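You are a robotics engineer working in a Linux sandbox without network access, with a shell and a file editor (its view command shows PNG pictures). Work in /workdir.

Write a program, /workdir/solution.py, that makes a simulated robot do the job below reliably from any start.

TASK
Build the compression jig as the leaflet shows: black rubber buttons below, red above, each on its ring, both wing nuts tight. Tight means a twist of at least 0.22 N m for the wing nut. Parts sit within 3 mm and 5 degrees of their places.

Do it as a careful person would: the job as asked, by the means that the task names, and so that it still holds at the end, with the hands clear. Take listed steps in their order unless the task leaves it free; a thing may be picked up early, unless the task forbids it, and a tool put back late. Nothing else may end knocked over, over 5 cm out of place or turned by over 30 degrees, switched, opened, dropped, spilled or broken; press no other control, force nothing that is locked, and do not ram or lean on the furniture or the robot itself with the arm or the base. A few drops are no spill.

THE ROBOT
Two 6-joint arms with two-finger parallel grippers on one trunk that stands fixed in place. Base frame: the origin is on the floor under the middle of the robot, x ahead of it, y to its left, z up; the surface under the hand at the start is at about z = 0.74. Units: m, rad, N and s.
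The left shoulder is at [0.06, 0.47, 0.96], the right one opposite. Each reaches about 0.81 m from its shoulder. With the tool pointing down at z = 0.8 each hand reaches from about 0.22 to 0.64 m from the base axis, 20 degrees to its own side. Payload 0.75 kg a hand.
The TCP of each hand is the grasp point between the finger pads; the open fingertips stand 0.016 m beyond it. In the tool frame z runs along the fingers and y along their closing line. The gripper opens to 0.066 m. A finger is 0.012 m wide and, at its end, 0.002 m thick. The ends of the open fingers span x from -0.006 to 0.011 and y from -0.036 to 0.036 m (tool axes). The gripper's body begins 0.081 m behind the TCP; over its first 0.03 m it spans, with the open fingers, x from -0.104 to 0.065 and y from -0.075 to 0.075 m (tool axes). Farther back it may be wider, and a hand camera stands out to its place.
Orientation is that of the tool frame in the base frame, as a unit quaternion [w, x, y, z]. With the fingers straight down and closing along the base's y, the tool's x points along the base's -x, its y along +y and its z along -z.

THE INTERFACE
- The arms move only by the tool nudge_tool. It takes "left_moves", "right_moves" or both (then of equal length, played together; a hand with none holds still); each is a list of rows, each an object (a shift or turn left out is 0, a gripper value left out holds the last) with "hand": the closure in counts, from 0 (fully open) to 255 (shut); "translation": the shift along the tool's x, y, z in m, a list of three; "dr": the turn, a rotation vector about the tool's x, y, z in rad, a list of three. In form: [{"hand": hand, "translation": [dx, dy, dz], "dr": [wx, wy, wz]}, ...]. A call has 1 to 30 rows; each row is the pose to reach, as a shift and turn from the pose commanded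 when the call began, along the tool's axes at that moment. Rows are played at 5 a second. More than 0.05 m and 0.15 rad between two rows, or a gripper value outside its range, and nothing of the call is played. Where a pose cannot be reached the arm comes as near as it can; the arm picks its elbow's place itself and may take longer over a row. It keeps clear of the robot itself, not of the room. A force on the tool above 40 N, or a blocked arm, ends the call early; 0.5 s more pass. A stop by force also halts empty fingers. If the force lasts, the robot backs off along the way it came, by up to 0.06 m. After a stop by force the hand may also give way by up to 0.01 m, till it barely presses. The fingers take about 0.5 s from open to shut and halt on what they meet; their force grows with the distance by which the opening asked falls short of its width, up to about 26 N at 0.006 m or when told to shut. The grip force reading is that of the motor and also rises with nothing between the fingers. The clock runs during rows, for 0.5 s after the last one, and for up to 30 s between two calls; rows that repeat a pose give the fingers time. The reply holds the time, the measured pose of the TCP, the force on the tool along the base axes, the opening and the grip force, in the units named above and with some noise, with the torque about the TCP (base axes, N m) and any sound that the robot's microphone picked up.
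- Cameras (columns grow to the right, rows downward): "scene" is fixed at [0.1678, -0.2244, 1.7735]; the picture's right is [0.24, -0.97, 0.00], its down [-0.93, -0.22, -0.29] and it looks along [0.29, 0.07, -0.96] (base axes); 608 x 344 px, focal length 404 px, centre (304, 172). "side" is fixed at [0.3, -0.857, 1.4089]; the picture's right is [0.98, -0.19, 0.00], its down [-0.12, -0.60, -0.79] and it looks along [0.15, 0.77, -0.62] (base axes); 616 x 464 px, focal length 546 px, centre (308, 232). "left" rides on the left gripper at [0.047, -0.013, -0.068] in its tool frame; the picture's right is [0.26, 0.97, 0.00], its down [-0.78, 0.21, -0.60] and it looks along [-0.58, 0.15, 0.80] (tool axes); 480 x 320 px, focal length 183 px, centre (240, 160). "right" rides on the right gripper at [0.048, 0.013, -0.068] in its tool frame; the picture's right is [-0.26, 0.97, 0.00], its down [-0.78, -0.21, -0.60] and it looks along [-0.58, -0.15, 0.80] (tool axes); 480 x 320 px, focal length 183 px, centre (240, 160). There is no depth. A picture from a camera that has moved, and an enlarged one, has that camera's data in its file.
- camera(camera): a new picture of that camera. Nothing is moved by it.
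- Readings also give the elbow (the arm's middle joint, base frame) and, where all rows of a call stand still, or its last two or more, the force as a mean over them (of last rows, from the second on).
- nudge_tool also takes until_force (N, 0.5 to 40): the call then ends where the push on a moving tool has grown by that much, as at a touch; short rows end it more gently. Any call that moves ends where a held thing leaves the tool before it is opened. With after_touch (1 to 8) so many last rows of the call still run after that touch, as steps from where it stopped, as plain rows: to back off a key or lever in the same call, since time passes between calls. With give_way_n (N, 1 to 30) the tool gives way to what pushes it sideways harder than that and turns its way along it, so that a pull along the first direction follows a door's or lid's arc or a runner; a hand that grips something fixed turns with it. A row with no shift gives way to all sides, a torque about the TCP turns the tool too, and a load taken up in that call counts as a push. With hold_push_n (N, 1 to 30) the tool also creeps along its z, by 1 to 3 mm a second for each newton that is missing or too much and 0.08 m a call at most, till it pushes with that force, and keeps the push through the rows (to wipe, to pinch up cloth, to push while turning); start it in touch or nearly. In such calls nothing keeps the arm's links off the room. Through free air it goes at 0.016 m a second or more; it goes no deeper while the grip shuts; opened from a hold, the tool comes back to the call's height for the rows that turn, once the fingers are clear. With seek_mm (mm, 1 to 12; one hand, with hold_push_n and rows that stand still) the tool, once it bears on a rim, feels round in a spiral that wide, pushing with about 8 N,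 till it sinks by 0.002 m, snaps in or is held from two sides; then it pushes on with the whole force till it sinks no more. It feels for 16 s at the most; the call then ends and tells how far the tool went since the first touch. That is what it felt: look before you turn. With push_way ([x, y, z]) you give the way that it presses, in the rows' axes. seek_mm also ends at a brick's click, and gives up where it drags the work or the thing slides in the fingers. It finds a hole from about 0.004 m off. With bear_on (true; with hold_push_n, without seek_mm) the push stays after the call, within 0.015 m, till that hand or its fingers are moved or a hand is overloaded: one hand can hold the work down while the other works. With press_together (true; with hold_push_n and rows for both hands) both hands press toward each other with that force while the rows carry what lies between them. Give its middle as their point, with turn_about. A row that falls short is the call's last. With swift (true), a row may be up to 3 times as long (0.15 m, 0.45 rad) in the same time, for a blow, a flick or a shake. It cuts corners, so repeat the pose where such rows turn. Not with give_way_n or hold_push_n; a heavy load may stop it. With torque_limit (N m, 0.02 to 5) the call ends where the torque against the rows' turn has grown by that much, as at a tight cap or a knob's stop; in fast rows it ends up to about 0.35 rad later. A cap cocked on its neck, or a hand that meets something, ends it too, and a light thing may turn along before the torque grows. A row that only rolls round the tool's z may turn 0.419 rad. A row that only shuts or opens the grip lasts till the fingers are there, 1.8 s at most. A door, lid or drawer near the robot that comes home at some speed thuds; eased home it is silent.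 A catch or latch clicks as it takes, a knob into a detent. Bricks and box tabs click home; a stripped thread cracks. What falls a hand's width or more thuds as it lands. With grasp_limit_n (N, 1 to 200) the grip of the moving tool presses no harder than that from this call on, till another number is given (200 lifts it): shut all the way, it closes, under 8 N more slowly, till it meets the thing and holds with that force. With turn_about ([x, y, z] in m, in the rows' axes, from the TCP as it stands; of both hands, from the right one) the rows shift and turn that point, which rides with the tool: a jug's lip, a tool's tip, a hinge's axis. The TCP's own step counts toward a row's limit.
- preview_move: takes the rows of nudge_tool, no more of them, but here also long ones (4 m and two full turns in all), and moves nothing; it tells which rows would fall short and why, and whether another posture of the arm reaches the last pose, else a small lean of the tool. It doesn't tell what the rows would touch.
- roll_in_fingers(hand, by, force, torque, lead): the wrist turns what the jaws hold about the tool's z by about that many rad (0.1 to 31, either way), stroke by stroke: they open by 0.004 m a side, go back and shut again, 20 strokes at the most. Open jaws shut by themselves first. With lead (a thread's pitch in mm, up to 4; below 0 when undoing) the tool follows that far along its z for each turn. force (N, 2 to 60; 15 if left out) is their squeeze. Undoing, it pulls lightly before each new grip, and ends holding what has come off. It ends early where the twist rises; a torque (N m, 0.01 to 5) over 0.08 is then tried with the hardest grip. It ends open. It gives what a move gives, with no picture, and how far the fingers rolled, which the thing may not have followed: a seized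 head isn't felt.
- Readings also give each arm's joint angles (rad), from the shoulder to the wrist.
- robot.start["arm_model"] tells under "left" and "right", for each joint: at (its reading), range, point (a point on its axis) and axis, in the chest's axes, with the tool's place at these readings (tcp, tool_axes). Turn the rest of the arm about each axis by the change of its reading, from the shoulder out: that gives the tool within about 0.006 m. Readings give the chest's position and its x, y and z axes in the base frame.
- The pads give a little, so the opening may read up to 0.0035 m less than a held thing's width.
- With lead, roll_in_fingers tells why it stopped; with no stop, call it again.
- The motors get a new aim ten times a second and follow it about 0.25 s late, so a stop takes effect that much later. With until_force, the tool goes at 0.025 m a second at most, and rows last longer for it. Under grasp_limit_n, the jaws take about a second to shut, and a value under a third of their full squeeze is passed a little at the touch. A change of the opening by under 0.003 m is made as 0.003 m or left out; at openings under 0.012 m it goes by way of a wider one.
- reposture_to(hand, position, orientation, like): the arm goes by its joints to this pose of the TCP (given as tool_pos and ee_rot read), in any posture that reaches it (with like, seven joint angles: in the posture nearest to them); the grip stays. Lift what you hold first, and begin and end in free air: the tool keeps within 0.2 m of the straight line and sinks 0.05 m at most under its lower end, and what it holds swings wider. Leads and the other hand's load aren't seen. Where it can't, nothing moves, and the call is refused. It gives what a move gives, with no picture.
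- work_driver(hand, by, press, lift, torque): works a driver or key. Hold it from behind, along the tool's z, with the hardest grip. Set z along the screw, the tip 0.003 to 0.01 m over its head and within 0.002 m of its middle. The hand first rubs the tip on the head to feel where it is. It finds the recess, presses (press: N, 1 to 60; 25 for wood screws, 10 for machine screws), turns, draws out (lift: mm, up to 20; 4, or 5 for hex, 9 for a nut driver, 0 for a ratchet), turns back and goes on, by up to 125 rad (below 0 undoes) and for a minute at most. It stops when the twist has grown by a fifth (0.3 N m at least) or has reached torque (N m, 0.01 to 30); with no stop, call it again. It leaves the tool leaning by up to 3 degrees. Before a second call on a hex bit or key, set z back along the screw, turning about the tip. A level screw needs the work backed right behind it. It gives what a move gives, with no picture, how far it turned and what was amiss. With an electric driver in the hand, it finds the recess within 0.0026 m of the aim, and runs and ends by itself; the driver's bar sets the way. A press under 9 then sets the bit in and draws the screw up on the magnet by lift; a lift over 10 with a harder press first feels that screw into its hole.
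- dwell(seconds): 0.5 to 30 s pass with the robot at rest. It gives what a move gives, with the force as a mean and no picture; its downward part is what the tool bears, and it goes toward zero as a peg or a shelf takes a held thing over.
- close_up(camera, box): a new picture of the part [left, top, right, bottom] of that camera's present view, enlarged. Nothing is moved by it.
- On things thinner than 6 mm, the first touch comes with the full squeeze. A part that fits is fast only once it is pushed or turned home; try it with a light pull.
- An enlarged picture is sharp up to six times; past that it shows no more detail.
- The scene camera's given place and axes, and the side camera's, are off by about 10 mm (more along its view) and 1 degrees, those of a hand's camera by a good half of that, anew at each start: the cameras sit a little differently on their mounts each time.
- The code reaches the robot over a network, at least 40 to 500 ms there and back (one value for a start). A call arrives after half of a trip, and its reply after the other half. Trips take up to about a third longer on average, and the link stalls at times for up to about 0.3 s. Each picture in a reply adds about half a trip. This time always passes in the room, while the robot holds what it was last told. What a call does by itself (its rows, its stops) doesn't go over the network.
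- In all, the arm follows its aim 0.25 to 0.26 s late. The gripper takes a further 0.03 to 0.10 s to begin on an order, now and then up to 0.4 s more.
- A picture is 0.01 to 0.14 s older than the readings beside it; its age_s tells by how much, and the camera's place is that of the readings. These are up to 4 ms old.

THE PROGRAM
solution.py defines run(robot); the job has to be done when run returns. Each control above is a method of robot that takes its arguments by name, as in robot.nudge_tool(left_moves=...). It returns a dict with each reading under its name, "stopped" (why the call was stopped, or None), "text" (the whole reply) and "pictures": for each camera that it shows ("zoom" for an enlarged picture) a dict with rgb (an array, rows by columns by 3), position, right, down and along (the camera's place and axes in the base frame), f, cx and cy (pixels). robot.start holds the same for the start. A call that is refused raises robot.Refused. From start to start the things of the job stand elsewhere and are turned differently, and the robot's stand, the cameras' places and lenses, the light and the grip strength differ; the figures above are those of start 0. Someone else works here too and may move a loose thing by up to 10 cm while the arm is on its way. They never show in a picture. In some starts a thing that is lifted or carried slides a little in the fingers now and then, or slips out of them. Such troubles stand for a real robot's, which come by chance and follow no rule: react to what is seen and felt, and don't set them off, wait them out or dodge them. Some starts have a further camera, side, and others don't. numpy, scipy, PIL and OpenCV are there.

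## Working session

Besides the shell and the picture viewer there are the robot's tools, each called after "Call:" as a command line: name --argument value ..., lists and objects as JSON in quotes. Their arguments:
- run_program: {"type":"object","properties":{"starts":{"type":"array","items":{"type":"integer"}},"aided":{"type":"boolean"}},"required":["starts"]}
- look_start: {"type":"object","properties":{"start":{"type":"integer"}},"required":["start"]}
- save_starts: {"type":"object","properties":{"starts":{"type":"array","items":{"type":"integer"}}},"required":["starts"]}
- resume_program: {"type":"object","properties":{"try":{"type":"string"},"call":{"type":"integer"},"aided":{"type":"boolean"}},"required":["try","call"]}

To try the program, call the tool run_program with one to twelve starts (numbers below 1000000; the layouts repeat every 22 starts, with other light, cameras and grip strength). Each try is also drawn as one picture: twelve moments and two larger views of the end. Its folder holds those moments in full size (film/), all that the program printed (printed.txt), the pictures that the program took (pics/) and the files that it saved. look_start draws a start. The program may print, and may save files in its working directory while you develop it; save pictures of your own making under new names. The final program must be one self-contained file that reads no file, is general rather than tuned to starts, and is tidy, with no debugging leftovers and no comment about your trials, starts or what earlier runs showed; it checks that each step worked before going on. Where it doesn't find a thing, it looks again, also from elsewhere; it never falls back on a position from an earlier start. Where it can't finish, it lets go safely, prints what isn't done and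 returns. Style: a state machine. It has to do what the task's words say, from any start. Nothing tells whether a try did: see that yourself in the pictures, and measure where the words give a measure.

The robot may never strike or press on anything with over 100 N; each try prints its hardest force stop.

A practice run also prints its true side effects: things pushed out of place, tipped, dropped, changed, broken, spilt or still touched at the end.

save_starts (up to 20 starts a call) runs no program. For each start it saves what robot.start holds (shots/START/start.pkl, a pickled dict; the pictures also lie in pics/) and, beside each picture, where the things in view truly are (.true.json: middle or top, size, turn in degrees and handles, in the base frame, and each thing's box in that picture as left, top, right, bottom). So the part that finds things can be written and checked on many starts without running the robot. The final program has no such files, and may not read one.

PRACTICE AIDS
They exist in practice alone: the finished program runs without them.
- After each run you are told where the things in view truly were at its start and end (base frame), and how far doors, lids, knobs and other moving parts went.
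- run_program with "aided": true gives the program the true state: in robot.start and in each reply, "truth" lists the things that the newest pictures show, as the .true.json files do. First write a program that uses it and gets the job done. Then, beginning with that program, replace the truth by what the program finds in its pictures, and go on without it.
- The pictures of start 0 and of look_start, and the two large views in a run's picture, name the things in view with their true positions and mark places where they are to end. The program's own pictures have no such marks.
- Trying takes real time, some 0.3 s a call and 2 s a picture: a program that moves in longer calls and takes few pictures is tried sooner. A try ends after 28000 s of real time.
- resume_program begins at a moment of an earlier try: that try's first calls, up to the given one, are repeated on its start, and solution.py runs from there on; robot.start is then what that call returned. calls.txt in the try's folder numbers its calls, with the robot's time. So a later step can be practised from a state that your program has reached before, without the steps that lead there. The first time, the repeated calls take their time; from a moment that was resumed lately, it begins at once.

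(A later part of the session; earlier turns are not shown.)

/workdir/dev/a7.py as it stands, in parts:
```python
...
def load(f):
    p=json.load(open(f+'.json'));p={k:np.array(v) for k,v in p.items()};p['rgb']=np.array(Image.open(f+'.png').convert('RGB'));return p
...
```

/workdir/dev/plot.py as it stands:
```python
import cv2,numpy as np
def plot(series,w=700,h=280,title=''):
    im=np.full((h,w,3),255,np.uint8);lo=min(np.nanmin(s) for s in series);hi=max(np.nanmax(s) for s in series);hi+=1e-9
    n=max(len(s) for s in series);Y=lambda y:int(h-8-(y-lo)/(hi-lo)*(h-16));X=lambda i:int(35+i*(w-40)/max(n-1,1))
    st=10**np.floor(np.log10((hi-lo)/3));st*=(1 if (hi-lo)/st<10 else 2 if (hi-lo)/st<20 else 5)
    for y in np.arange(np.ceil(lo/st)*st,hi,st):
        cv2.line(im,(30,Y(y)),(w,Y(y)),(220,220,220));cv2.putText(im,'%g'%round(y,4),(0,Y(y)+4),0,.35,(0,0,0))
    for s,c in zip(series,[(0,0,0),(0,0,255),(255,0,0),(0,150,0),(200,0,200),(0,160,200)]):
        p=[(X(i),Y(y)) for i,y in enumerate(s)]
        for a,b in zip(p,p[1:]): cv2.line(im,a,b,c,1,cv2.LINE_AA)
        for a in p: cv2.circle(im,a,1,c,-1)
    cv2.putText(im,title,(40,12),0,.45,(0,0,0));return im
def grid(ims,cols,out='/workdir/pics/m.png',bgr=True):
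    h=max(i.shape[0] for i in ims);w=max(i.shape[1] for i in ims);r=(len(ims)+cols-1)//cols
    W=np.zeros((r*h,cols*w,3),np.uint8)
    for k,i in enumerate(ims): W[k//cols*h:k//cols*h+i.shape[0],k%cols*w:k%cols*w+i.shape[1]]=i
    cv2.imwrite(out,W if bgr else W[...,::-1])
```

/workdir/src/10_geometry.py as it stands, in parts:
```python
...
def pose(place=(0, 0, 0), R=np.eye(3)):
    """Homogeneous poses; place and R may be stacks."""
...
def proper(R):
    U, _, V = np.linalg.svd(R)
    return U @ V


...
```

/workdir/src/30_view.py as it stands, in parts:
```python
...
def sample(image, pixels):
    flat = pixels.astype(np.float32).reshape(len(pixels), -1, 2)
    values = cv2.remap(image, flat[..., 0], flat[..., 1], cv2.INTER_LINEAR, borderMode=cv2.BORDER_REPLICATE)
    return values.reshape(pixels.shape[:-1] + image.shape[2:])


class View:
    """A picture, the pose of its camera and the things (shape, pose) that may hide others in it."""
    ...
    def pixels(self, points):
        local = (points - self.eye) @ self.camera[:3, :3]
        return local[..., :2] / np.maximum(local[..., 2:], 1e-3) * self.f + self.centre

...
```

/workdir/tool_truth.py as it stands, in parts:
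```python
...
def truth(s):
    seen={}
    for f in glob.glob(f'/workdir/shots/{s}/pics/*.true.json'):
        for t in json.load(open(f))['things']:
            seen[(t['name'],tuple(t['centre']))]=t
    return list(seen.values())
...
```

```bash
cd /workdir; cat src/30_view.py src/40_parts.py
```

```text
# ---------------------------------------------------------------- shapes

SKIN = 0.12 * MM


def straight(a, b, spacing):
    """Points and tangents along a straight edge."""
    count = int(norm(b - a) / spacing) + 1
    return np.c_[a + (b - a) * (np.arange(count)[:, None] + 0.5) / count, np.tile(unit(b - a), (count, 1))]


def circle(centre, radius, spacing):
    """Points and tangents round a level circle."""
    count = max(int(2 * PI * radius / spacing), 12)
    R = spin(2, np.arange(count) * 2 * PI / count)
    return np.c_[centre + radius * R[..., 0], R[..., 1]]


class Drum:
    """An upright cylinder, perhaps with a bore."""

    def __init__(self, radius, low, high, x=0.0, bore=0.0):
        self.radius, self.low, self.high, self.bore = radius * MM, low * MM, high * MM, bore * MM
        self.foot = np.array([x * MM, 0, 0])
        self.corners = np.vstack([circle(self.foot + UP * z, self.radius, 1)[:, :3] for z in (self.low, self.high)])

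    def edges(self, eye, spacing):
        found = [circle(self.foot + UP * z, self.radius, spacing) for z in (self.low, self.high)]
        if self.bore:
            found += [circle(self.foot + UP * z, self.bore, spacing) for z in (self.low, self.high)]
        to_eye = (eye - self.foot) * [1, 1, 0]
        if norm(to_eye) > self.radius:
            half = np.arccos(self.radius / norm(to_eye))
            for R in spin(2, [half, -half]):
                side = self.foot + self.radius * R @ unit(to_eye)
                found.append(straight(side + UP * self.low, side + UP * self.high, spacing))
        return np.vstack(found)

    def hides(self, eye, points):
        start, rays = eye - self.foot, points - eye + 1e-12
        a, b = (rays[:, :2] ** 2).sum(1), rays[:, :2] @ start[:2]
        root = np.sqrt(np.maximum(b * b - a * (start[:2] @ start[:2] - (self.radius - SKIN) ** 2), 0))
        caps = (np.array([[self.low + SKIN], [self.high - SKIN]]) - start[2]) / rays[:, 2]
        enter = np.maximum(np.maximum((-b - root) / a, caps.min(0)), 0)
        return enter < np.minimum(np.minimum((-b + root) / a, caps.max(0)), 1)


class Block:
    """A convex solid between two polygons with matching corners."""

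    def __init__(self, first, second):
        first, second = np.array(first, float) * MM, np.array(second, float) * MM
        self.corners = np.vstack([first, second])
        self.faces = np.unique(ConvexHull(self.corners).equations.round(9), axis=0)
        self.lines = [pair for a, b in ((first, np.roll(first, 1, 0)), (second, np.roll(second, 1, 0)),
                                        (first, second)) for pair in zip(a, b)]

    @staticmethod
    def box(length, width, low, high):
        corners = np.array([[1, 1], [-1, 1], [-1, -1], [1, -1]]) * [length / 2, width / 2]
        return Block(np.c_[corners, [low] * 4], np.c_[corners, [high] * 4])

    def edges(self, eye, spacing):
        return np.vstack([straight(a, b, spacing) for a, b in self.lines])

    def hides(self, eye, points):
        slope = (points - eye) @ self.faces[:, :3].T + 1e-15
        crossing = -(self.faces[:, :3] @ eye + self.faces[:, 3] + SKIN) / slope
        return np.where(slope < 0, crossing, 0).max(1) < np.where(slope > 0, crossing, 1).min(1).clip(None, 1)


class Shape:
    """Solids, with circles drawn on them (centre, radius, whether a dark line) and loose lines."""

    def __init__(self, solids, circles=(), lines=()):
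        self.solids, self.circles, self.lines = solids, circles, lines
        self.corners = np.vstack([s.corners for s in solids] + [np.array(line) for line in lines])
        self.radius = norm(self.corners, axis=1).max()

    def hides(self, eye, points):
        hidden = np.zeros(len(points), bool)
        for solid in self.solids:
            hidden |= solid.hides(eye, points)
        return hidden

    def outline(self, eye, spacing):
        """Rows of point, tangent and dark-line flag for all the edges that the eye can see."""
        found = [(s.edges(eye, spacing), 0) for s in self.solids]
        found += [(straight(a, b, spacing), 0) for a, b in self.lines]
        found += [(circle(np.array(c) * MM, r * MM, spacing), dark) for c, r, dark in self.circles]
        rows = np.vstack([np.c_[edge, np.full(len(edge), dark)] for edge, dark in found])
        return rows[~self.hides(eye, rows[:, :3])]


def finger_shapes(width):
    """The fingers at this opening: the edges that the hand camera sees, and solids that hide things."""
    lines, solids = [], []
    for mirror in (np.array([1, 1, 1]), np.array([1, -1, 1])):
        y = width / MM / 2 + 0.44
        near, far = np.array([-1.6, y, 15.05]), np.array([8.4, y, 15.05])
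        outer = far + [0, 1.6, 0]
        chain = [near + 50 * np.array([-.363, .101, -1]), near, far, outer, outer + 34 * np.array([.191, .462, -1])]
        lines += [(a * mirror * MM, b * mirror * MM) for a, b in zip(chain, chain[1:])]
        tip = np.array([[-2.3, y - 0.8, 15.6], [9.1, y - 0.8, 15.6], [9.1, y + 2.4, 15.6], [-2.3, y + 2.4, 15.6]])
        root = np.array([[-25, y + 5, -45], [21, y + 5, -45], [21, y + 31, -45], [-25, y + 31, -45]])
        solids.append(Block(tip * mirror, root * mirror))
    return Shape([], lines=lines), Shape(solids)


# ---------------------------------------------------------------- pictures

def zoom_box(wide, centre, radius):
    """The part of a camera's whole picture that holds a ball, given in the camera's frame."""
    rows, columns = wide["rgb"].shape[:2]
    depth = max(centre[2], 0.02)
    u, v = wide["f"] * centre[:2] / depth + [wide["cx"], wide["cy"]]
    half = np.clip(wide["f"] * radius * norm(centre) / depth ** 2, rows / 11, rows / 2)
    wide_half = half * columns / rows
    u, v = np.clip(u, wide_half, columns - wide_half), np.clip(v, half, rows - half)
    return [int(u - wide_half), int(v - half), int(u + wide_half), int(v + half)]


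def sample(image, pixels):
    flat = pixels.astype(np.float32).reshape(len(pixels), -1, 2)
    values = cv2.remap(image, flat[..., 0], flat[..., 1], cv2.INTER_LINEAR, borderMode=cv2.BORDER_REPLICATE)
    return values.reshape(pixels.shape[:-1] + image.shape[2:])


class View:
    """A picture, the pose of its camera and the things (shape, pose) that may hide others in it."""

    def __init__(self, picture, camera, blockers=()):
        self.rgb, self.camera, self.blockers = picture["rgb"], camera, list(blockers)
        self.f, self.centre = picture["f"], np.array([picture["cx"], picture["cy"]]) - 0.5
        self.size = np.array(self.rgb.shape[1::-1])
        self.log = cv2.GaussianBlur(np.log(self.rgb.astype(np.float32) + 25), (0, 0), 0.7)
        self.maps = {}

    @property
    def eye(self):
        return self.camera[:3, 3]

    def pixels(self, points):
        local = (points - self.eye) @ self.camera[:3, :3]
        return local[..., :2] / np.maximum(local[..., 2:], 1e-3) * self.f + self.centre

    def ray(self, pixel):
        return self.camera[:3, :3] @ np.r_[(pixel - self.centre) / self.f, 1]

    def pixel_size(self, point):
        return max((point - self.eye) @ self.camera[:3, 2], 0.03) / self.f

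    def inside(self, pixels, border=3):
        return ((pixels > border) & (pixels < self.size - 1 - border)).all(-1)

    def hidden(self, points, others=()):
        hidden = np.zeros(len(points), bool)
        for shape, T in self.blockers + list(others):
            back = inv(T)
            hidden |= shape.hides(carry(back, self.eye), carry(back, points))
        return hidden

    def outline(self, shape, T, others=(), gap=5):
        """The visible edges of a shape: points on it, their pixels, normals and dark-line flags."""
        spacing = max(gap * self.pixel_size(T[:3, 3]), shape.radius / 40)
        rows = shape.outline(carry(inv(T), self.eye), spacing)
        points = carry(T, rows[:, :3])
        pixels = self.pixels(points)
        along = unit(self.pixels(points + 1e-4 * rows[:, 3:6] @ T[:3, :3].T) - pixels)
        keep = self.inside(pixels) & ~self.hidden(points, others)
        return rows[keep, :3], pixels[keep], (along[:, ::-1] * [1, -1])[keep], rows[keep, 6] > 0

    def nearest_edges(self, pixels, normals, dark, reach):
        """For each pixel the offset along its normal to the best edge nearby, and whether there is one."""
        offsets = np.arange(-2 * np.ceil(reach) - 4, 2 * np.ceil(reach) + 5) / 2
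        strip = sample(self.log, pixels[:, None] + normals[:, None] * offsets[:, None])
        grey = strip.mean(-1)
        line = 2 * np.maximum(np.minimum(grey[:, 8:], grey[:, :-8]) - grey[:, 4:-4], 0)
        strength = np.where(dark[:, None], line, norm(strip[:, 6:-2] - strip[:, 2:-6], axis=-1))
        offsets = offsets[4:-4]
        peaks = np.zeros_like(strength)
        middle = strength[:, 1:-1]
        peaks[:, 1:-1] = middle * (middle >= strength[:, 2:]) * (middle >= strength[:, :-2])
        best = (np.sqrt(peaks) * np.exp(-0.5 * (offsets / (0.8 * reach)) ** 2)).argmax(1)
        top = peaks[np.arange(len(best)), best]
        weights = np.maximum(strength - 0.6 * top[:, None], 0) * (abs(offsets - offsets[best, None]) < 1.6)
        return (weights * offsets).sum(1) / (weights.sum(1) + 1e-9), top > 0.05

    def edge_maps(self, shrink):
        """How much like an edge each place looks, for eight directions of the normal."""
        if shrink not in self.maps:
            small = cv2.GaussianBlur(self.log, (0, 0), 0.4 * shrink)[::shrink, ::shrink]
            dy, dx = np.gradient(small, axis=(0, 1))
            maps = np.array([norm(dx * np.cos(a) + dy * np.sin(a), axis=-1) for a in np.arange(8) * PI / 8])
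            maps = np.maximum(maps - 1.2 * np.roll(maps, 4, 0), 0).astype(np.float32)
            self.maps[shrink] = np.array([cv2.GaussianBlur(m / (m + 0.06), (0, 0), 0.7) for m in maps])
        return self.maps[shrink]

    def search(self, shape, guesses, reach, others=(), level=True, shrink=None):
        """Slides each guessed pose over the picture by up to reach (m); returns (score, pose), best first."""
        size = self.pixel_size(guesses[0][:3, 3])
        shrink = shrink or int(np.clip(shape.radius / size / 22, 1, 4))
        span = int(min(reach / size, 400) / shrink) + 1
        maps = np.pad(self.edge_maps(shrink), ((0, 0), (span, span + 1), (span, span + 1)), constant_values=0.08)
        found = []
        for T in guesses:
            _, pixels, normals, _ = self.outline(shape, T, others, gap=2 * shrink + 1)
            if len(pixels) < 12:
                continue
            bins = np.round(np.arctan2(normals[:, 1], normals[:, 0]) / PI * 8).astype(int) % 8
            votes = sum(maps[k, v:v + 2 * span + 1, u:u + 2 * span + 1]
                        for k, (u, v) in zip(bins, np.round(pixels / shrink).astype(int)))
            v, u = np.unravel_index(votes.argmax(), votes.shape)
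            to_thing = T[:3, 3] - self.eye
            ray = self.ray(self.pixels(T[:3, 3]) + shrink * (np.array([u, v]) - span))
            way = UP if level else self.camera[:3, 2]
            if (to_thing @ way) * (ray @ way) > 0:
                found.append((votes.max() / (len(pixels) + 15),
                              shifted(T, ray * (to_thing @ way) / (ray @ way) - to_thing)))
        return sorted(found, key=lambda entry: -entry[0])


class Fit:
    """The pose at which a shape's edges lie best on the edges in some views.

    sights holds (view, shape, other things); spread says how far (m, rad) the pose may stray from anchor.
    """

    def __init__(self, sights, start, spread, anchor=None, reaches=(8, 5, 3, 2)):
        anchor = start if anchor is None else anchor
        prior = np.diag(1 / np.asarray(spread, float) ** 2)
        self.pose, self.support, self.count, self.information = start, 0.0, 0, np.zeros((6, 6))
        for reach in reaches:
            matches = [m for m in (self.match(*sight, reach) for sight in sights) if m]
            if not matches:
                return
            found = np.concatenate([m[4] for m in matches])
            for _ in range(3):
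                miss, J = map(np.concatenate, zip(*[self.misses(*m[:4]) for m in matches]))
                weights = found / (1 + (miss / (0.22 * reach)) ** 2) * min(1, 40 * len(matches) / len(miss)) / 0.16
                self.information = J.T @ (J * weights[:, None])
                pull = J.T @ (weights * miss) + prior @ difference(self.pose, anchor)
                self.pose = twisted(self.pose, -np.linalg.solve(self.information + prior, pull))
            self.count = len(miss)
            self.support = float(np.mean(found & (abs(miss) < 1.2)))

    def match(self, view, shape, others, reach):
        points, pixels, normals, dark = view.outline(shape, self.pose, others)
        if len(points) < 8:
            return None
        offsets, found = view.nearest_edges(pixels, normals, dark, reach)
        return view, points, pixels + normals * offsets[:, None], normals, found

    def misses(self, view, points, targets, normals):
        arms = points @ self.pose[:3, :3].T
        local = (arms + self.pose[:3, 3] - view.eye) @ view.camera[:3, :3]
        flat = local[:, :2] / local[:, 2:]
        slope = np.c_[normals, -(normals * flat).sum(1)] * view.f / local[:, 2:] @ view.camera[:3, :3].T
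        return ((flat * view.f + view.centre - targets) * normals).sum(1), np.c_[slope, np.cross(arms, slope)]


# ---------------------------------------------------------------- the parts (sizes in mm)

STUD_X, STUD_TOP, RING_X = 70, 65, 36
RINGS = (-RING_X, 0, RING_X)
WING = np.array([[6, -8.7], [14.7, -6], [20, 1], [18.9, 8.5], [12.3, 8.5], [6.2, -1]])


def wing(side):
    return Block(*[np.c_[side * WING[:, 0], [y] * 6, WING[:, 1]] for y in (-1.85, 1.85)])


SHAPES = {
    "base": Shape([Block.box(189, 69.5, -11.9, 0)] + [Drum(3.95, 0, STUD_TOP - 1.1, x) for x in (-STUD_X, STUD_X)],
                  [((x, 0, 0), 15.6, 1) for x in RINGS] + [((x, 0, STUD_TOP), 3, 0) for x in (-STUD_X, STUD_X)]),
    "plate": Shape([Block.box(169.3, 49.5, -4, 4)],
                   [((x, 0, 4), 15.6, 1) for x in RINGS] + [((x, 0, 4), 4.7, 0) for x in (-STUD_X, STUD_X)]),
    "spacer": Shape([Drum(11, -4.6, 4.6, bore=4.9)]),
    "washer": Shape([Drum(11.5, -2, 2, bore=4.4)]),
    "black": Shape([Drum(14.5, -6.25, 6.25)]),
    "red": Shape([Drum(14.5, -6.25, 6.25)]),
    "nut": Shape([Drum(8, -10, 0, bore=4.4), wing(1), wing(-1)])}
```

```bash
cd /workdir; cat dev/lib.py dev/x_common.py dev/x_nut.py dev/x4.py dev/x5.py; cat tool_truth.py mont.py
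```

```text
import glob,sys,pickle
sys.path.insert(0,'/workdir/dev')
for _f in sorted(glob.glob('/workdir/src/*.py')): exec(compile(open(_f).read(),_f,'exec'))
from plot import plot,grid
np.set_printoptions(precision=2,suppress=True,linewidth=170)
def mkview(v): return View(dict(rgb=v[0],f=v[2],cx=v[3][0]+.5,cy=v[3][1]+.5),v[1])
def draw(v,items,s=1.5,others=(),text=None,crop=None):
    im=cv2.resize(v.rgb,None,fx=s,fy=s,interpolation=cv2.INTER_CUBIC).copy()
    for (shape,T),c in zip(items,[(255,0,0),(0,200,0),(0,0,255),(255,0,255)]*9):
        for u in v.outline(shape,T,others,gap=4)[1]: cv2.circle(im,tuple(int(x) for x in (u+.5)*s),1,c,-1)
    if text: cv2.putText(im,text,(4,14),0,.5,(255,0,255),1)
    return im

import pickle, time
np.set_printoptions(precision=2, suppress=True, linewidth=170)
def cal5(arms):
    for h, off, m in (('left', [-.15,1.24,-1.61,-1.94,3.98,1.3], [3.25,-5.84,-7.47,.04,.02,-.3]), ('right', [1.77,1.24,-1.39,-7.83,3.25,-5.2], [-3.39,.27,-1.77,.53,-.89,.6])):
        a = arms[h]; a.offsets = np.array(off) * .01; m = np.array(m)
        if h == 'left': a.offsets[5] *= -1
        a.mount = pose(m[:3] * MM, rot_exp(m[3:] * .01)) @ NOMINAL_MOUNT[h]
def aimed(p, yaw=0, pitch=0, roll=0):
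    return pose(p, spin(2, yaw * DEG) @ DOWN @ spin(1, pitch * DEG) @ spin(0, roll * DEG))
def truth(robot, name, cam='scene'):
    return [t for t in robot.camera(camera=cam)['truth'] if name in t['name']]
def brief(ts): return [(t['name'][:9], t['centre'], t['yaw'], t['tilt']) for t in ts]
N_SHOT = [0]
def shot(v, items, name=''):
    im = v.rgb.copy(); N_SHOT[0] += 1
    for (shape, T), c in zip(items, [(255,0,0),(0,200,0),(0,0,255),(255,0,255)] * 9):
        for u in v.outline(shape, T, gap=6)[1]: im[int(u[1] + .5), int(u[0] + .5)] = c; im[int(u[1] + .5), int(u[0] + 1.5)] = c
    cv2.imwrite('s%03d_%s.png' % (N_SHOT[0], name), im[..., ::-1])
    pickle.dump((v.rgb, v.camera, v.f, v.centre, [b[1] for b in v.blockers], [T for _, T in items]), open('s%03d_%s.pkl' % (N_SHOT[0], name), 'wb'))
def show(T): return '%s z%s yaw %.1f' % (T[:3, 3] * 1e3, T[:3, 2], yaw_of(T) / DEG)
NUT = SHAPES['nut']; BOARD = .7535
def find_nut(a, p, upright=False):
    v = a.look(p, .042)
    if upright: G = [pose([p[0], p[1], BOARD + .01], spin(2, y * DEG)) for y in range(0, 180, 12)]
    else: G = [pose([p[0], p[1], BOARD + .008], spin(2, y * DEG) @ spin(0, PI / 2) @ spin(2, r * DEG)) for y in range(0, 360, 15) for r in (-17, 0, 17)]
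    F = max((Fit([(v, NUT, ())], T, [.005, .005, .001, .2, .2, .2], reaches=(12, 8, 5, 3, 2, 2)) for s, T in v.search(NUT, G, .03)[:4]), key=lambda F: F.support)
    shot(v, [(NUT, F.pose)], 'nut'); print('nut', show(F.pose), round(F.support, 2), 'roll', np.arcsin(F.pose[2, 0]) / DEG, a.reply['time'])
    return F.pose
def in_hand(a, guess):
    T0 = a.tool @ guess; v = a.look(T0[:3, 3], .026)
    G = [T0 @ pose(R=spin(0, p * DEG) @ spin(2, r * DEG)) for p in (-15, 0, 15) for r in (-17, 0, 17)]
    F = max((Fit([(v, NUT, ())], T, [.003] * 3 + [.2] * 3, reaches=(12, 8, 5, 3, 2, 2)) for s, T in v.search(NUT, G, .005, level=False)[:4]), key=lambda F: F.support)
    H = inv(a.tool) @ F.pose; shot(v, [(NUT, F.pose)], 'held'); print('held', show(H), 'guess', show(guess), round(F.support, 2), a.width)
    return H

def tip_grasp(N, lean, flip=0, follow=1.0, gap=.0005):
    u = unit(N[:3, 2] * [1, 1, 0]); yaw = np.arctan2(u[1], u[0])
    span = N[:3, 0] * np.sign(N[:3, 0] @ np.cross(UP, u))
    R = spin(2, yaw) @ spin(0, follow * np.arcsin(span[2])) @ spin(1, lean * DEG) @ spin(2, PI * flip) @ DOWN
    g = carry(N, [0, 0, .002]); x = 3.4 + 5 * np.clip(-R[2, 0] / .4, -1, 1)
    c = R @ np.array([x, 0, 15.05]) * MM; up = unit(np.cross(u, R[:, 1])); up *= np.sign(up[2])
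    T = pose(g - c, R)
    low = carry(T, np.array([[x, y, 15.05] for x in (-1.6, 8.4) for y in (-24, 24)]) * MM)[:, 2].min()
    return shifted(T, up * (BOARD + gap - low) / up[2])
def run(robot):
    A = {h: Arm(robot, h) for h in ('left', 'right')}; cal5(A)
    a = A['right']; a.slack.state[:] = np.array([[.4, 0, 6.5], [-1.5, 2.79, 15.7], [-.9, 4.15, 7.9], [.7, 26, 3.2], [-2.8, 15, 2], [0, 0, 3]]) * 1e-3
    a.repose(a.q)
    def go(T, **k):
        q = a.chain.inverse(T); assert a.reaches(q), q
        a.follow([q], **k)
    def tr(): return brief([t for t in robot.camera(camera='right')['truth'] if 'wing' in t['name'] or 'base' in t['name']])
    N = find_nut(a, np.array([.494, -.299, .762]), True)
    y = wrap(yaw_of(N) / DEG - 90, 180) + 90 - 180
    T = aimed([N[0, 3], N[1, 3], BOARD + .003 + .01505], wrap(yaw_of(N) / DEG - 60, 180) + 60) @ pose([-.0015, 0, 0])
    go(shifted(T, [0, 0, .03]), opening=.03); a.settle(shifted(T, [0, 0, .02]), within=.0007); a.move(T, pace=.007); a.settle(T, within=.0007)
    print('w', a.grip(0, 1, grasp_limit_n=15)); H = inv(a.tool) @ N
    a.move(shifted(a.tool, [0, 0, .04])); H = in_hand(a, H)
    B = pose([.45, -.036, .766], spin(2, DEG)); stud = carry(B, [-.07, 0, .065])
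    go(shifted(a.tool, [0, 0, .06])); go(aimed(stud + [0, 0, .035], 0)); a.settle(aimed(stud + [0, 0, .035], 0), within=.001)
    H = in_hand(a, H)
    def base(B):
        v = a.look(carry(B, [-.03, 0, .02]), .085); v.blockers.append((NUT, a.tool @ H))
        F = Fit([(v, SHAPES['base'], ())], v.search(SHAPES['base'], [B], .01)[0][1], [.005] * 3 + [.05] * 3); B = F.pose; shot(v, [(SHAPES['base'], B)], 'base'); print('base', show(B), F.support); return B
    B = base(B)
    def over(h):
        Nw = a.tool @ H; Nw = twisted(Nw, np.r_[0, 0, 0, np.cross(Nw[:3, 2], B[:3, 2])]); Nw[:3, 3] = carry(B, [-.07, 0, .075 + h]); return Nw @ inv(H)
    P = carry(H, [0, 0, -.01])
    a.move(over(.003)); a.settle(over(.003), P); B = base(B); a.settle(over(.003), P, within=.0006); print('hover', a.miss(over(0), P) * 1e3)
    for h in (-.003, -.009, -.018):
        a.move(over(h), pace=.003, free=False); print('down', h, a.miss(over(0), P) * 1e3, a.reading('wrist_force'))
    H = in_hand(a, H); print(tr())
    def turn(by, dz, **k):
        c = a.tool @ P_; T0 = a.tool; n = int(abs(by) / .3) + 1
        Ts = np.array([pose(c[:3] + [0, 0, dz], rot_exp(-B[:3, 2] * by * i / n)) @ pose(-c[:3]) @ T0 for i in range(1, n + 1)])
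        return a.follow(a.chain.inverse(Ts), free=False, **k)
    P_ = np.r_[P, 1]
    for k in range(16):
        turn(1.5 if k == 0 else PI, -.002, turn=.4); print('stroke', a.miss(over(0), P)[:3] * 1e3, a.reading('wrist_force'), a.reading('wrist_torque'), a.width, a.reply['stopped'], a.reply['time'], 'lag7 %.3f' % (a.aim[5] - a.read[5]))
        H1 = in_hand(a, H); Nw = a.tool @ H1; print('nut in base', carry(inv(B), Nw[:3, 3]) * 1e3); a.grip(.05, 1); print(tr())
        z = carry(inv(B), Nw[:3, 3])[2] - .01
        turn(-PI, 0, turn=.4); a.settle(pose(carry(B, [-.07, 0, z]) - a.tool[:3, :3] @ P, a.tool[:3, :3]), P, within=.001)
        a.grip(0, 1)
def run(robot):
    A = {h: Arm(robot, h) for h in ('left', 'right')}; out = dict(tiles=[], fingers=[], looks=[], pairs=[])
    for h, s in (('left', 1), ('right', -1)):
        a = A[h]; a.repose(a.chain.inverse(aimed([.24, .57 * s, .98], 29 * s)))
    r = robot.camera(camera='scene'); wide = r['pictures']['scene']; out['wide'] = wide; out['truth'] = r['truth']
    if 'side' in robot.start['pictures']: out['side'] = robot.camera(camera='side')['pictures']['side']
    C = pose(wide['position'], proper(np.array([wide[k] for k in ('right', 'down', 'along')]).T))
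    for x in (.40, .61):
        for y in (-.42, -.08, .26):
            out['tiles'].append(robot.close_up(camera='scene', box=zoom_box(wide, carry(inv(C), [x, y, .75]), .155))['pictures']['zoom'])
    for h, s in (('left', 1), ('right', -1)):
        a = A[h]; a.follow([a.chain.inverse(aimed([.42, .2 * s, .90], -35 * s))])
        for w in (.066, .05, .036):
            a.grip(w, 1); out['fingers'].append((h, a.width, a.read, robot.close_up(camera=h, box=[135, 75, 360, 225])['pictures']['zoom']))
        a.grip(.066, 1)
        for t in out['truth']:
            p = np.array(t['centre'])
            if (p[1] > 0) != (s > 0) or 'base' in t['name']: continue
            if not (t['tilt'] or np.random.rand() < .3): continue
            d = (p - a.chain.shoulder)[:2]; lean = np.clip((norm(d) - .55) / .0033, 0, 42)
            q = a.chain.inverse(aimed(p, np.arctan2(d[1], d[0]) / DEG, -lean) @ pose([0, 0, -.07]))
            if not a.reaches(q) or (norm(p[:2] - [u for u in out['truth'] if 'base' in u['name']][0]['centre'][:2]) < .17 and lean > 10): continue
            T = a.chain.forward(q); up = lambda T: a.chain.inverse(shifted(T, np.r_[(a.chain.shoulder - T[:3, 3])[:2] * .06, .90 - T[2, 3]]))
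            a.follow([up(a.tool), up(T), q])
            pic = robot.close_up(camera=h, box=zoom_box(a.wide, carry(inv(a.tool @ a.mount), p), .1 if 'plate' in t['name'] else .045))['pictures']['zoom']
            out['looks'].append((h, t, a.read, pic))
        a.follow([up(a.tool), a.chain.inverse(aimed([.24, .57 * s, .98], 29 * s))])
    pickle.dump(out, open('data.pkl', 'wb'))
import json,glob,sys
def truth(s):
    seen={}
    for f in glob.glob(f'/workdir/shots/{s}/pics/*.true.json'):
        for t in json.load(open(f))['things']:
            seen[(t['name'],tuple(t['centre']))]=t
    return list(seen.values())
if __name__=='__main__':
    for t in truth(int(sys.argv[1])): print({k:v for k,v in t.items() if k not in('box',)})
import sys
from PIL import Image, ImageDraw
def mont(files,out,cols=2,scale=1.0):
    ims=[Image.open(f).convert('RGB') for f in files]
    w=int(max(i.width for i in ims)*scale);h=int(max(i.height for i in ims)*scale)
    rows=(len(ims)+cols-1)//cols
    W=Image.new('RGB',(w*cols,h*rows))
    for k,(i,f) in enumerate(zip(ims,files)):
        i=i.resize((int(i.width*scale),int(i.height*scale)),Image.LANCZOS)
        ImageDraw.Draw(i).text((3,3),f.split('/')[-1][:-4],fill=(255,0,255))
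        W.paste(i,((k%cols)*w,(k//cols)*h))
    W.save(out)
if __name__=='__main__':
    mont(sys.argv[3:],'/workdir/pics/m.png',int(sys.argv[1]),float(sys.argv[2]))
```

View /workdir/start0/pics/000_scene.png

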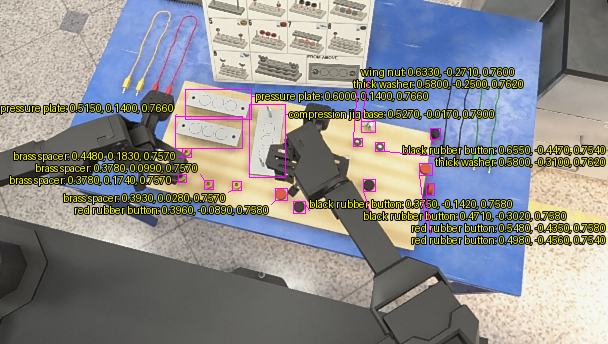

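```bash
cd /workdir; cat > dev/v1.py <<'EOF'
exec(open('/workdir/dev/lib.py').read())
def camof(p): return pose(p['position'], proper(np.array([p[k] for k in ('right','down','along')]).T))
def top(tiles,z=.756,res=.001):
    X,Y=np.meshgrid(np.arange(.80,.25,-res),np.arange(.45,-.62,-res),indexing='ij')
    P=np.stack([X,Y,np.full_like(X,z)],-1)
    out=np.zeros(X.shape+(3,),np.uint8); best=np.zeros(X.shape)
    for p in tiles:
        v=View(p,camof(p)); u=v.pixels(P); d=np.minimum(u,v.size-u).min(-1)
        m=d>best; best[m]=d[m]; out[m]=sample(v.rgb,u)[m]
    return out
if __name__=='__main__':
    ims=[]
    for s in sys.argv[1:]:
        D=pickle.load(open(f'runs/016_start{s}/data.pkl','rb'))
        print(s,D['wide']['rgb'].shape,D['wide']['f'],D['wide']['position'],[(t['rgb'].shape,round(t['f'])) for t in D['tiles']],len(D['looks']))
        ims.append(top(D['tiles']))
    cv2.imwrite('pics/m.png',np.vstack(ims)[...,::-1])
EOF
python dev/v1.py 0 11
```

```text
0 (344, 608, 3) 404.0 [ 0.17 -0.22  1.77] [((344, 608, 3), 1103), ((344, 608, 3), 1164), ((344, 608, 3), 1112), ((344, 608, 3), 1164), ((344, 608, 3), 1222), ((344, 608, 3), 1181)] 7
11 (344, 608, 3) 416.2 [0.2  0.05 1.75] [((344, 608, 3), 1110), ((344, 608, 3), 1135), ((344, 608, 3), 1042), ((344, 608, 3), 1174), ((344, 608, 3), 1193), ((344, 608, 3), 1105)] 2
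```

View /workdir/pics/m.png

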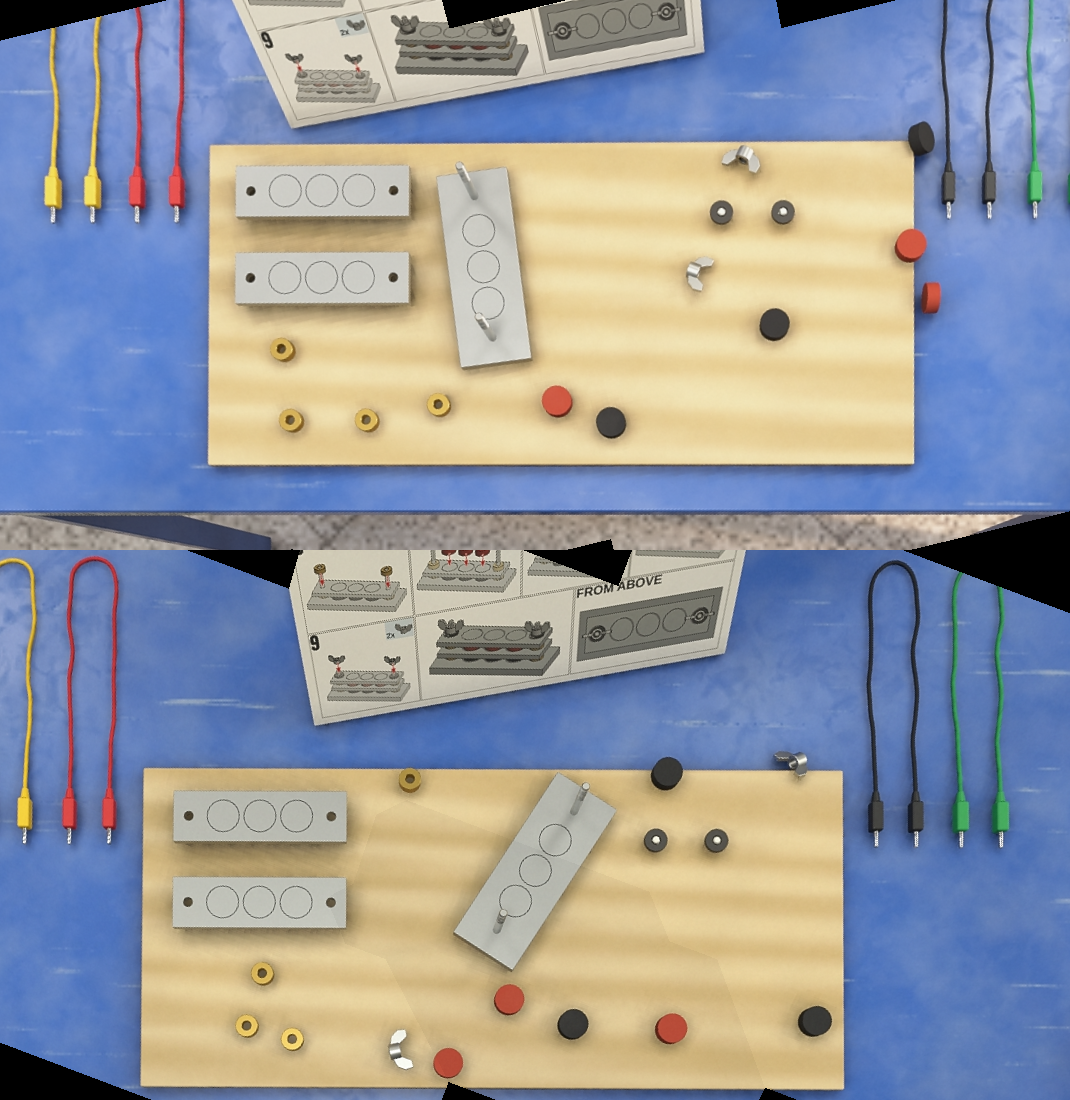

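```bash
cd /workdir; python dev/v1.py 2 3 9 18; python - <<'EOF'
import cv2
im=cv2.imread('/workdir/pics/m.png'); h=im.shape[0]//2
cv2.imwrite('/workdir/pics/m.png',cv2.resize(cv2.hconcat([im[:h],im[h:]]),None,fx=.85,fy=.85,interpolation=cv2.INTER_AREA))
EOF
python - <<'EOF'
import sys; sys.path.insert(0,'/workdir')
from tool_truth import truth
for s in range(20):
    T=truth(s)
    b=[t for t in T if 'base' in t['name']][0]; p=[t for t in T if 'plate' in t['name']][0]
    print(s,'base',b['centre'][:2],b['yaw'],'py',p['centre'][1],'| odd:',[(t['name'].split()[0]+t['name'].split()[1][:1],t['centre'],t['tilt']) for t in T if (t['tilt'] and 'wing' not in t['name']) or t['centre'][2]<.7555], '| nut',[(t['centre'],t['tilt']) for t in T if 'wing' in t['name']])
EOF
```

```text
2 (344, 608, 3) 384.2 [0.28 0.14 1.75] [((344, 608, 3), 1198), ((344, 608, 3), 1134), ((344, 608, 3), 951), ((344, 608, 3), 1235), ((344, 608, 3), 1160), ((344, 608, 3), 986)] 4
3 (344, 608, 3) 414.9 [ 0.23 -0.11  1.75] [((344, 608, 3), 1005), ((344, 608, 3), 1115), ((344, 608, 3), 1111), ((344, 608, 3), 1065), ((344, 608, 3), 1179), ((344, 608, 3), 1179)] 6
9 (344, 608, 3) 403.8 [0.32 0.01 1.79] [((344, 608, 3), 1139), ((344, 608, 3), 1147), ((344, 608, 3), 1037), ((344, 608, 3), 1186), ((344, 608, 3), 1187), ((344, 608, 3), 1085)] 8
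18 (344, 608, 3) 449.5 [0.25 0.14 1.79] [((344, 608, 3), 1218), ((344, 608, 3), 1178), ((344, 608, 3), 1031), ((344, 608, 3), 1277), ((344, 608, 3), 1227), ((344, 608, 3), 1074)] 6
0 base [0.527, -0.017] 8.0 py 0.14 | odd: [('blackr', [0.655, -0.447, 0.754], 45), ('redr', [0.498, -0.456, 0.754], 90)] | nut [([0.633, -0.271, 0.76], 90)]
1 base [0.515, -0.09] -90.0 py 0.14 | odd: [('blackr', [0.428, -0.447, 0.754], 42)] | nut [([0.624, -0.23, 0.76], 90)]
2 base [0.536, -0.12] 87.0 py 0.14 | odd: [('brasss', [0.666, -0.115, 0.745], 0), ('blackr', [0.665, -0.419, 0.753], 32), ('blackr', [0.617, -0.449, 0.753], 36)] | nut [([0.608, -0.355, 0.76], 90)]
3 base [0.499, 0.078] 4.0 py 0.24 | odd: [('brasss', [0.677, 0.29, 0.745], 180)] | nut [([0.523, -0.209, 0.76], 90)]
4 base [0.558, -0.015] -174.0 py 0.24 | odd: [] | nut [([0.534, -0.172, 0.76], 90)]
5 base [0.453, -0.033] 1.0 py 0.14 | odd: [('redr', [0.548, -0.449, 0.753], 37)] | nut [([0.515, -0.114, 0.76], 90)]
6 base [0.515, -0.09] -90.0 py 0.14 | odd: [('redr', [0.646, -0.447, 0.754], 45)] | nut [([0.342, -0.245, 0.76], 90)]
7 base [0.567, 0.02] 11.0 py 0.19 | odd: [('redr', [0.661, -0.11, 0.754], 46)] | nut [([0.618, -0.342, 0.76], 90)]
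8 base [0.36, -0.242] 100.0 py 0.14 | odd: [('blackr', [0.662, -0.159, 0.754], 45), ('blackr', [0.445, -0.448, 0.754], 40)] | nut [([0.568, -0.147, 0.76], 90)]
9 base [0.555, -0.154] 178.0 py 0.14 | odd: [('brasss', [0.663, 0.153, 0.751], 44)] | nut [([0.359, -0.196, 0.76], 90)]
10 base [0.542, -0.051] -15.0 py 0.14 | odd: [('redr', [0.669, -0.321, 0.755], 90)] | nut [([0.368, -0.236, 0.76], 90)]
11 base [0.499, -0.081] 147.0 py 0.19 | odd: [('wingn', [0.613, -0.341, 0.75], 76)] | nut [([0.613, -0.341, 0.75], 76)]
12 base [0.633, -0.074] 83.0 py 0.19 | odd: [('redr', [0.402, -0.405, 0.755], 90)] | nut [([0.358, -0.129, 0.76], 90)]
13 base [0.556, -0.066] -177.0 py 0.14 | odd: [] | nut [([0.579, -0.202, 0.76], 90)]
14 base [0.515, -0.09] -90.0 py 0.14 | odd: [] | nut [([0.536, -0.316, 0.76], 90)]
15 base [0.531, -0.178] -177.0 py 0.14 | odd: [('redr', [0.662, -0.323, 0.754], 41)] | nut [([0.48, -0.38, 0.76], 90)]
16 base [0.347, -0.045] -80.0 py 0.14 | odd: [('blackr', [0.665, -0.402, 0.753], 34), ('redr', [0.663, -0.345, 0.753], 38)] | nut [([0.579, -0.173, 0.76], 90)]
17 base [0.563, -0.04] 179.0 py 0.14 | odd: [] | nut [([0.623, -0.241, 0.76], 90)]
18 base [0.354, -0.116] -106.0 py 0.19 | odd: [('brasss', [0.545, 0.318, 0.751], 45), ('blackr', [0.663, -0.219, 0.753], 37)] | nut [([0.533, -0.369, 0.76], 90)]
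19 base [0.495, -0.1] -1.0 py 0.09 | odd: [('redr', [0.611, -0.409, 0.754], 45)] | nut [([0.597, -0.193, 0.76], 90)]
```

View /workdir/pics/m.png

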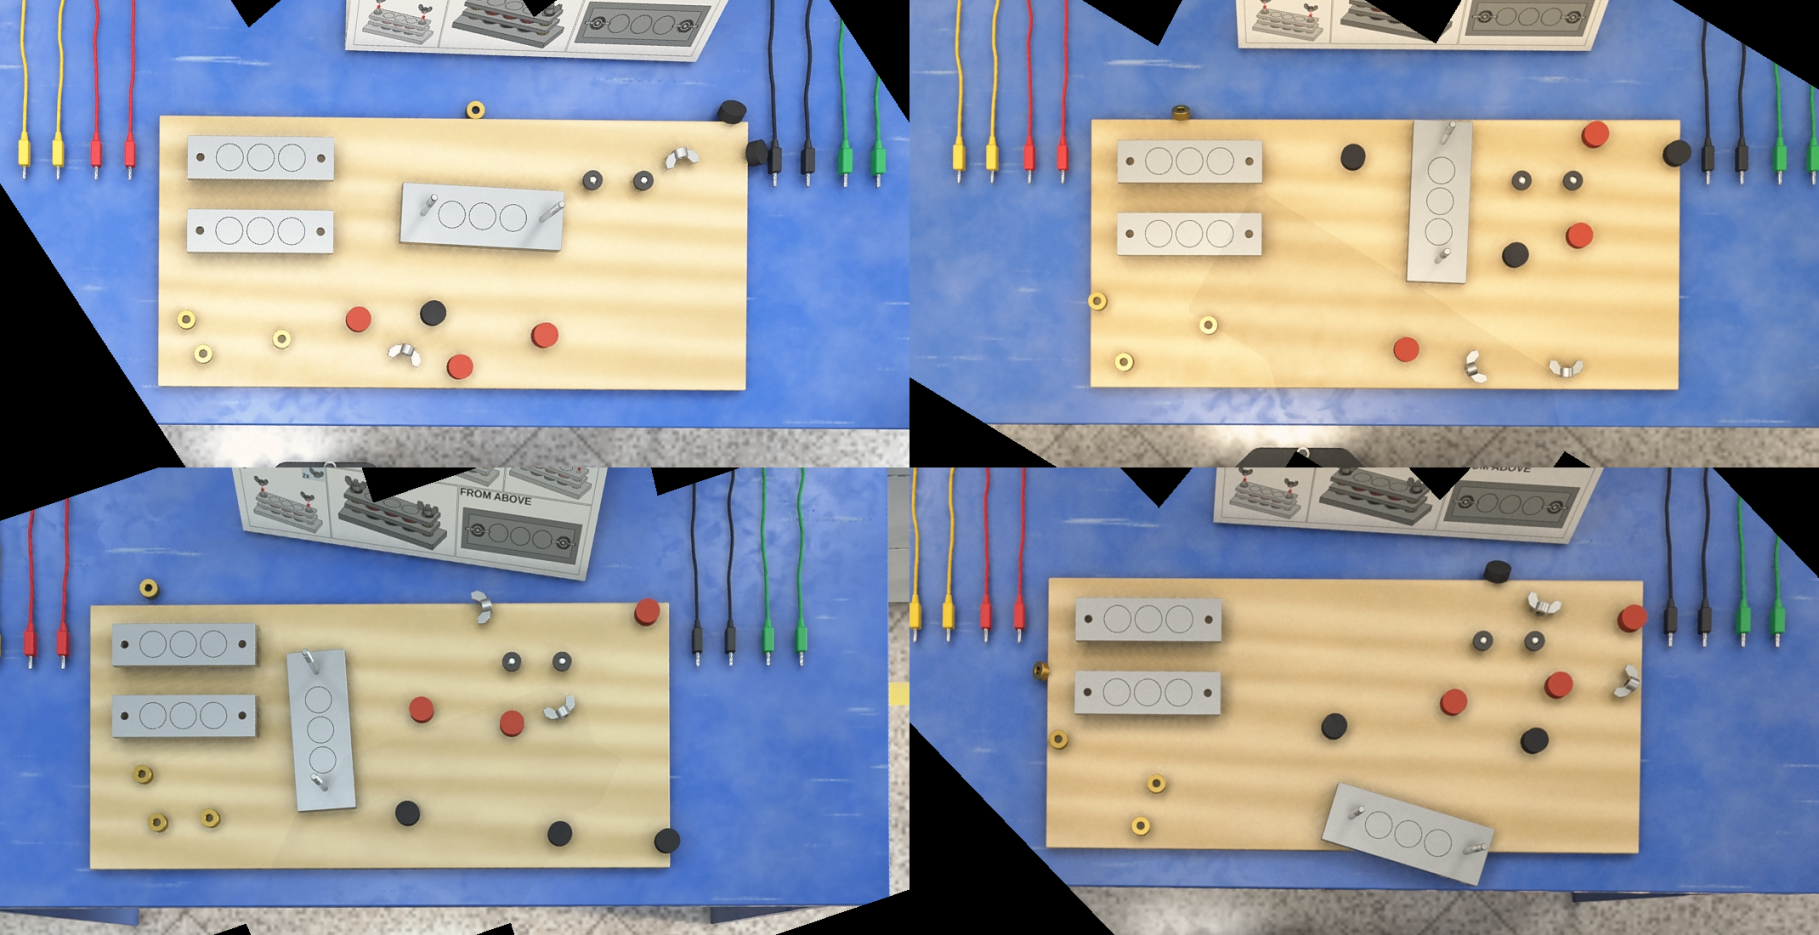

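```bash
cd /workdir
cat > dev/v2.py <<'EOF'
exec(open('/workdir/dev/lib.py').read())
ims=[]
for s in (0,2,3,9,11,18):
    D=pickle.load(open(f'runs/016_start{s}/data.pkl','rb'))
    for h,t,r,p in D['looks']:
        im=cv2.resize(p['rgb'],(300,200),interpolation=cv2.INTER_AREA); cv2.putText(im,'%d %s %s'%(s,t['name'][:7],t['tilt']),(3,12),0,.45,(255,0,255),1); ims.append(im)
print(len(ims))
while len(ims)%6: ims.append(ims[0]*0)
cv2.imwrite('pics/m.png',np.vstack([np.hstack(ims[i:i+6]) for i in range(0,len(ims),6)])[...,::-1])
EOF
python dev/v2.py
```

```text
33
```

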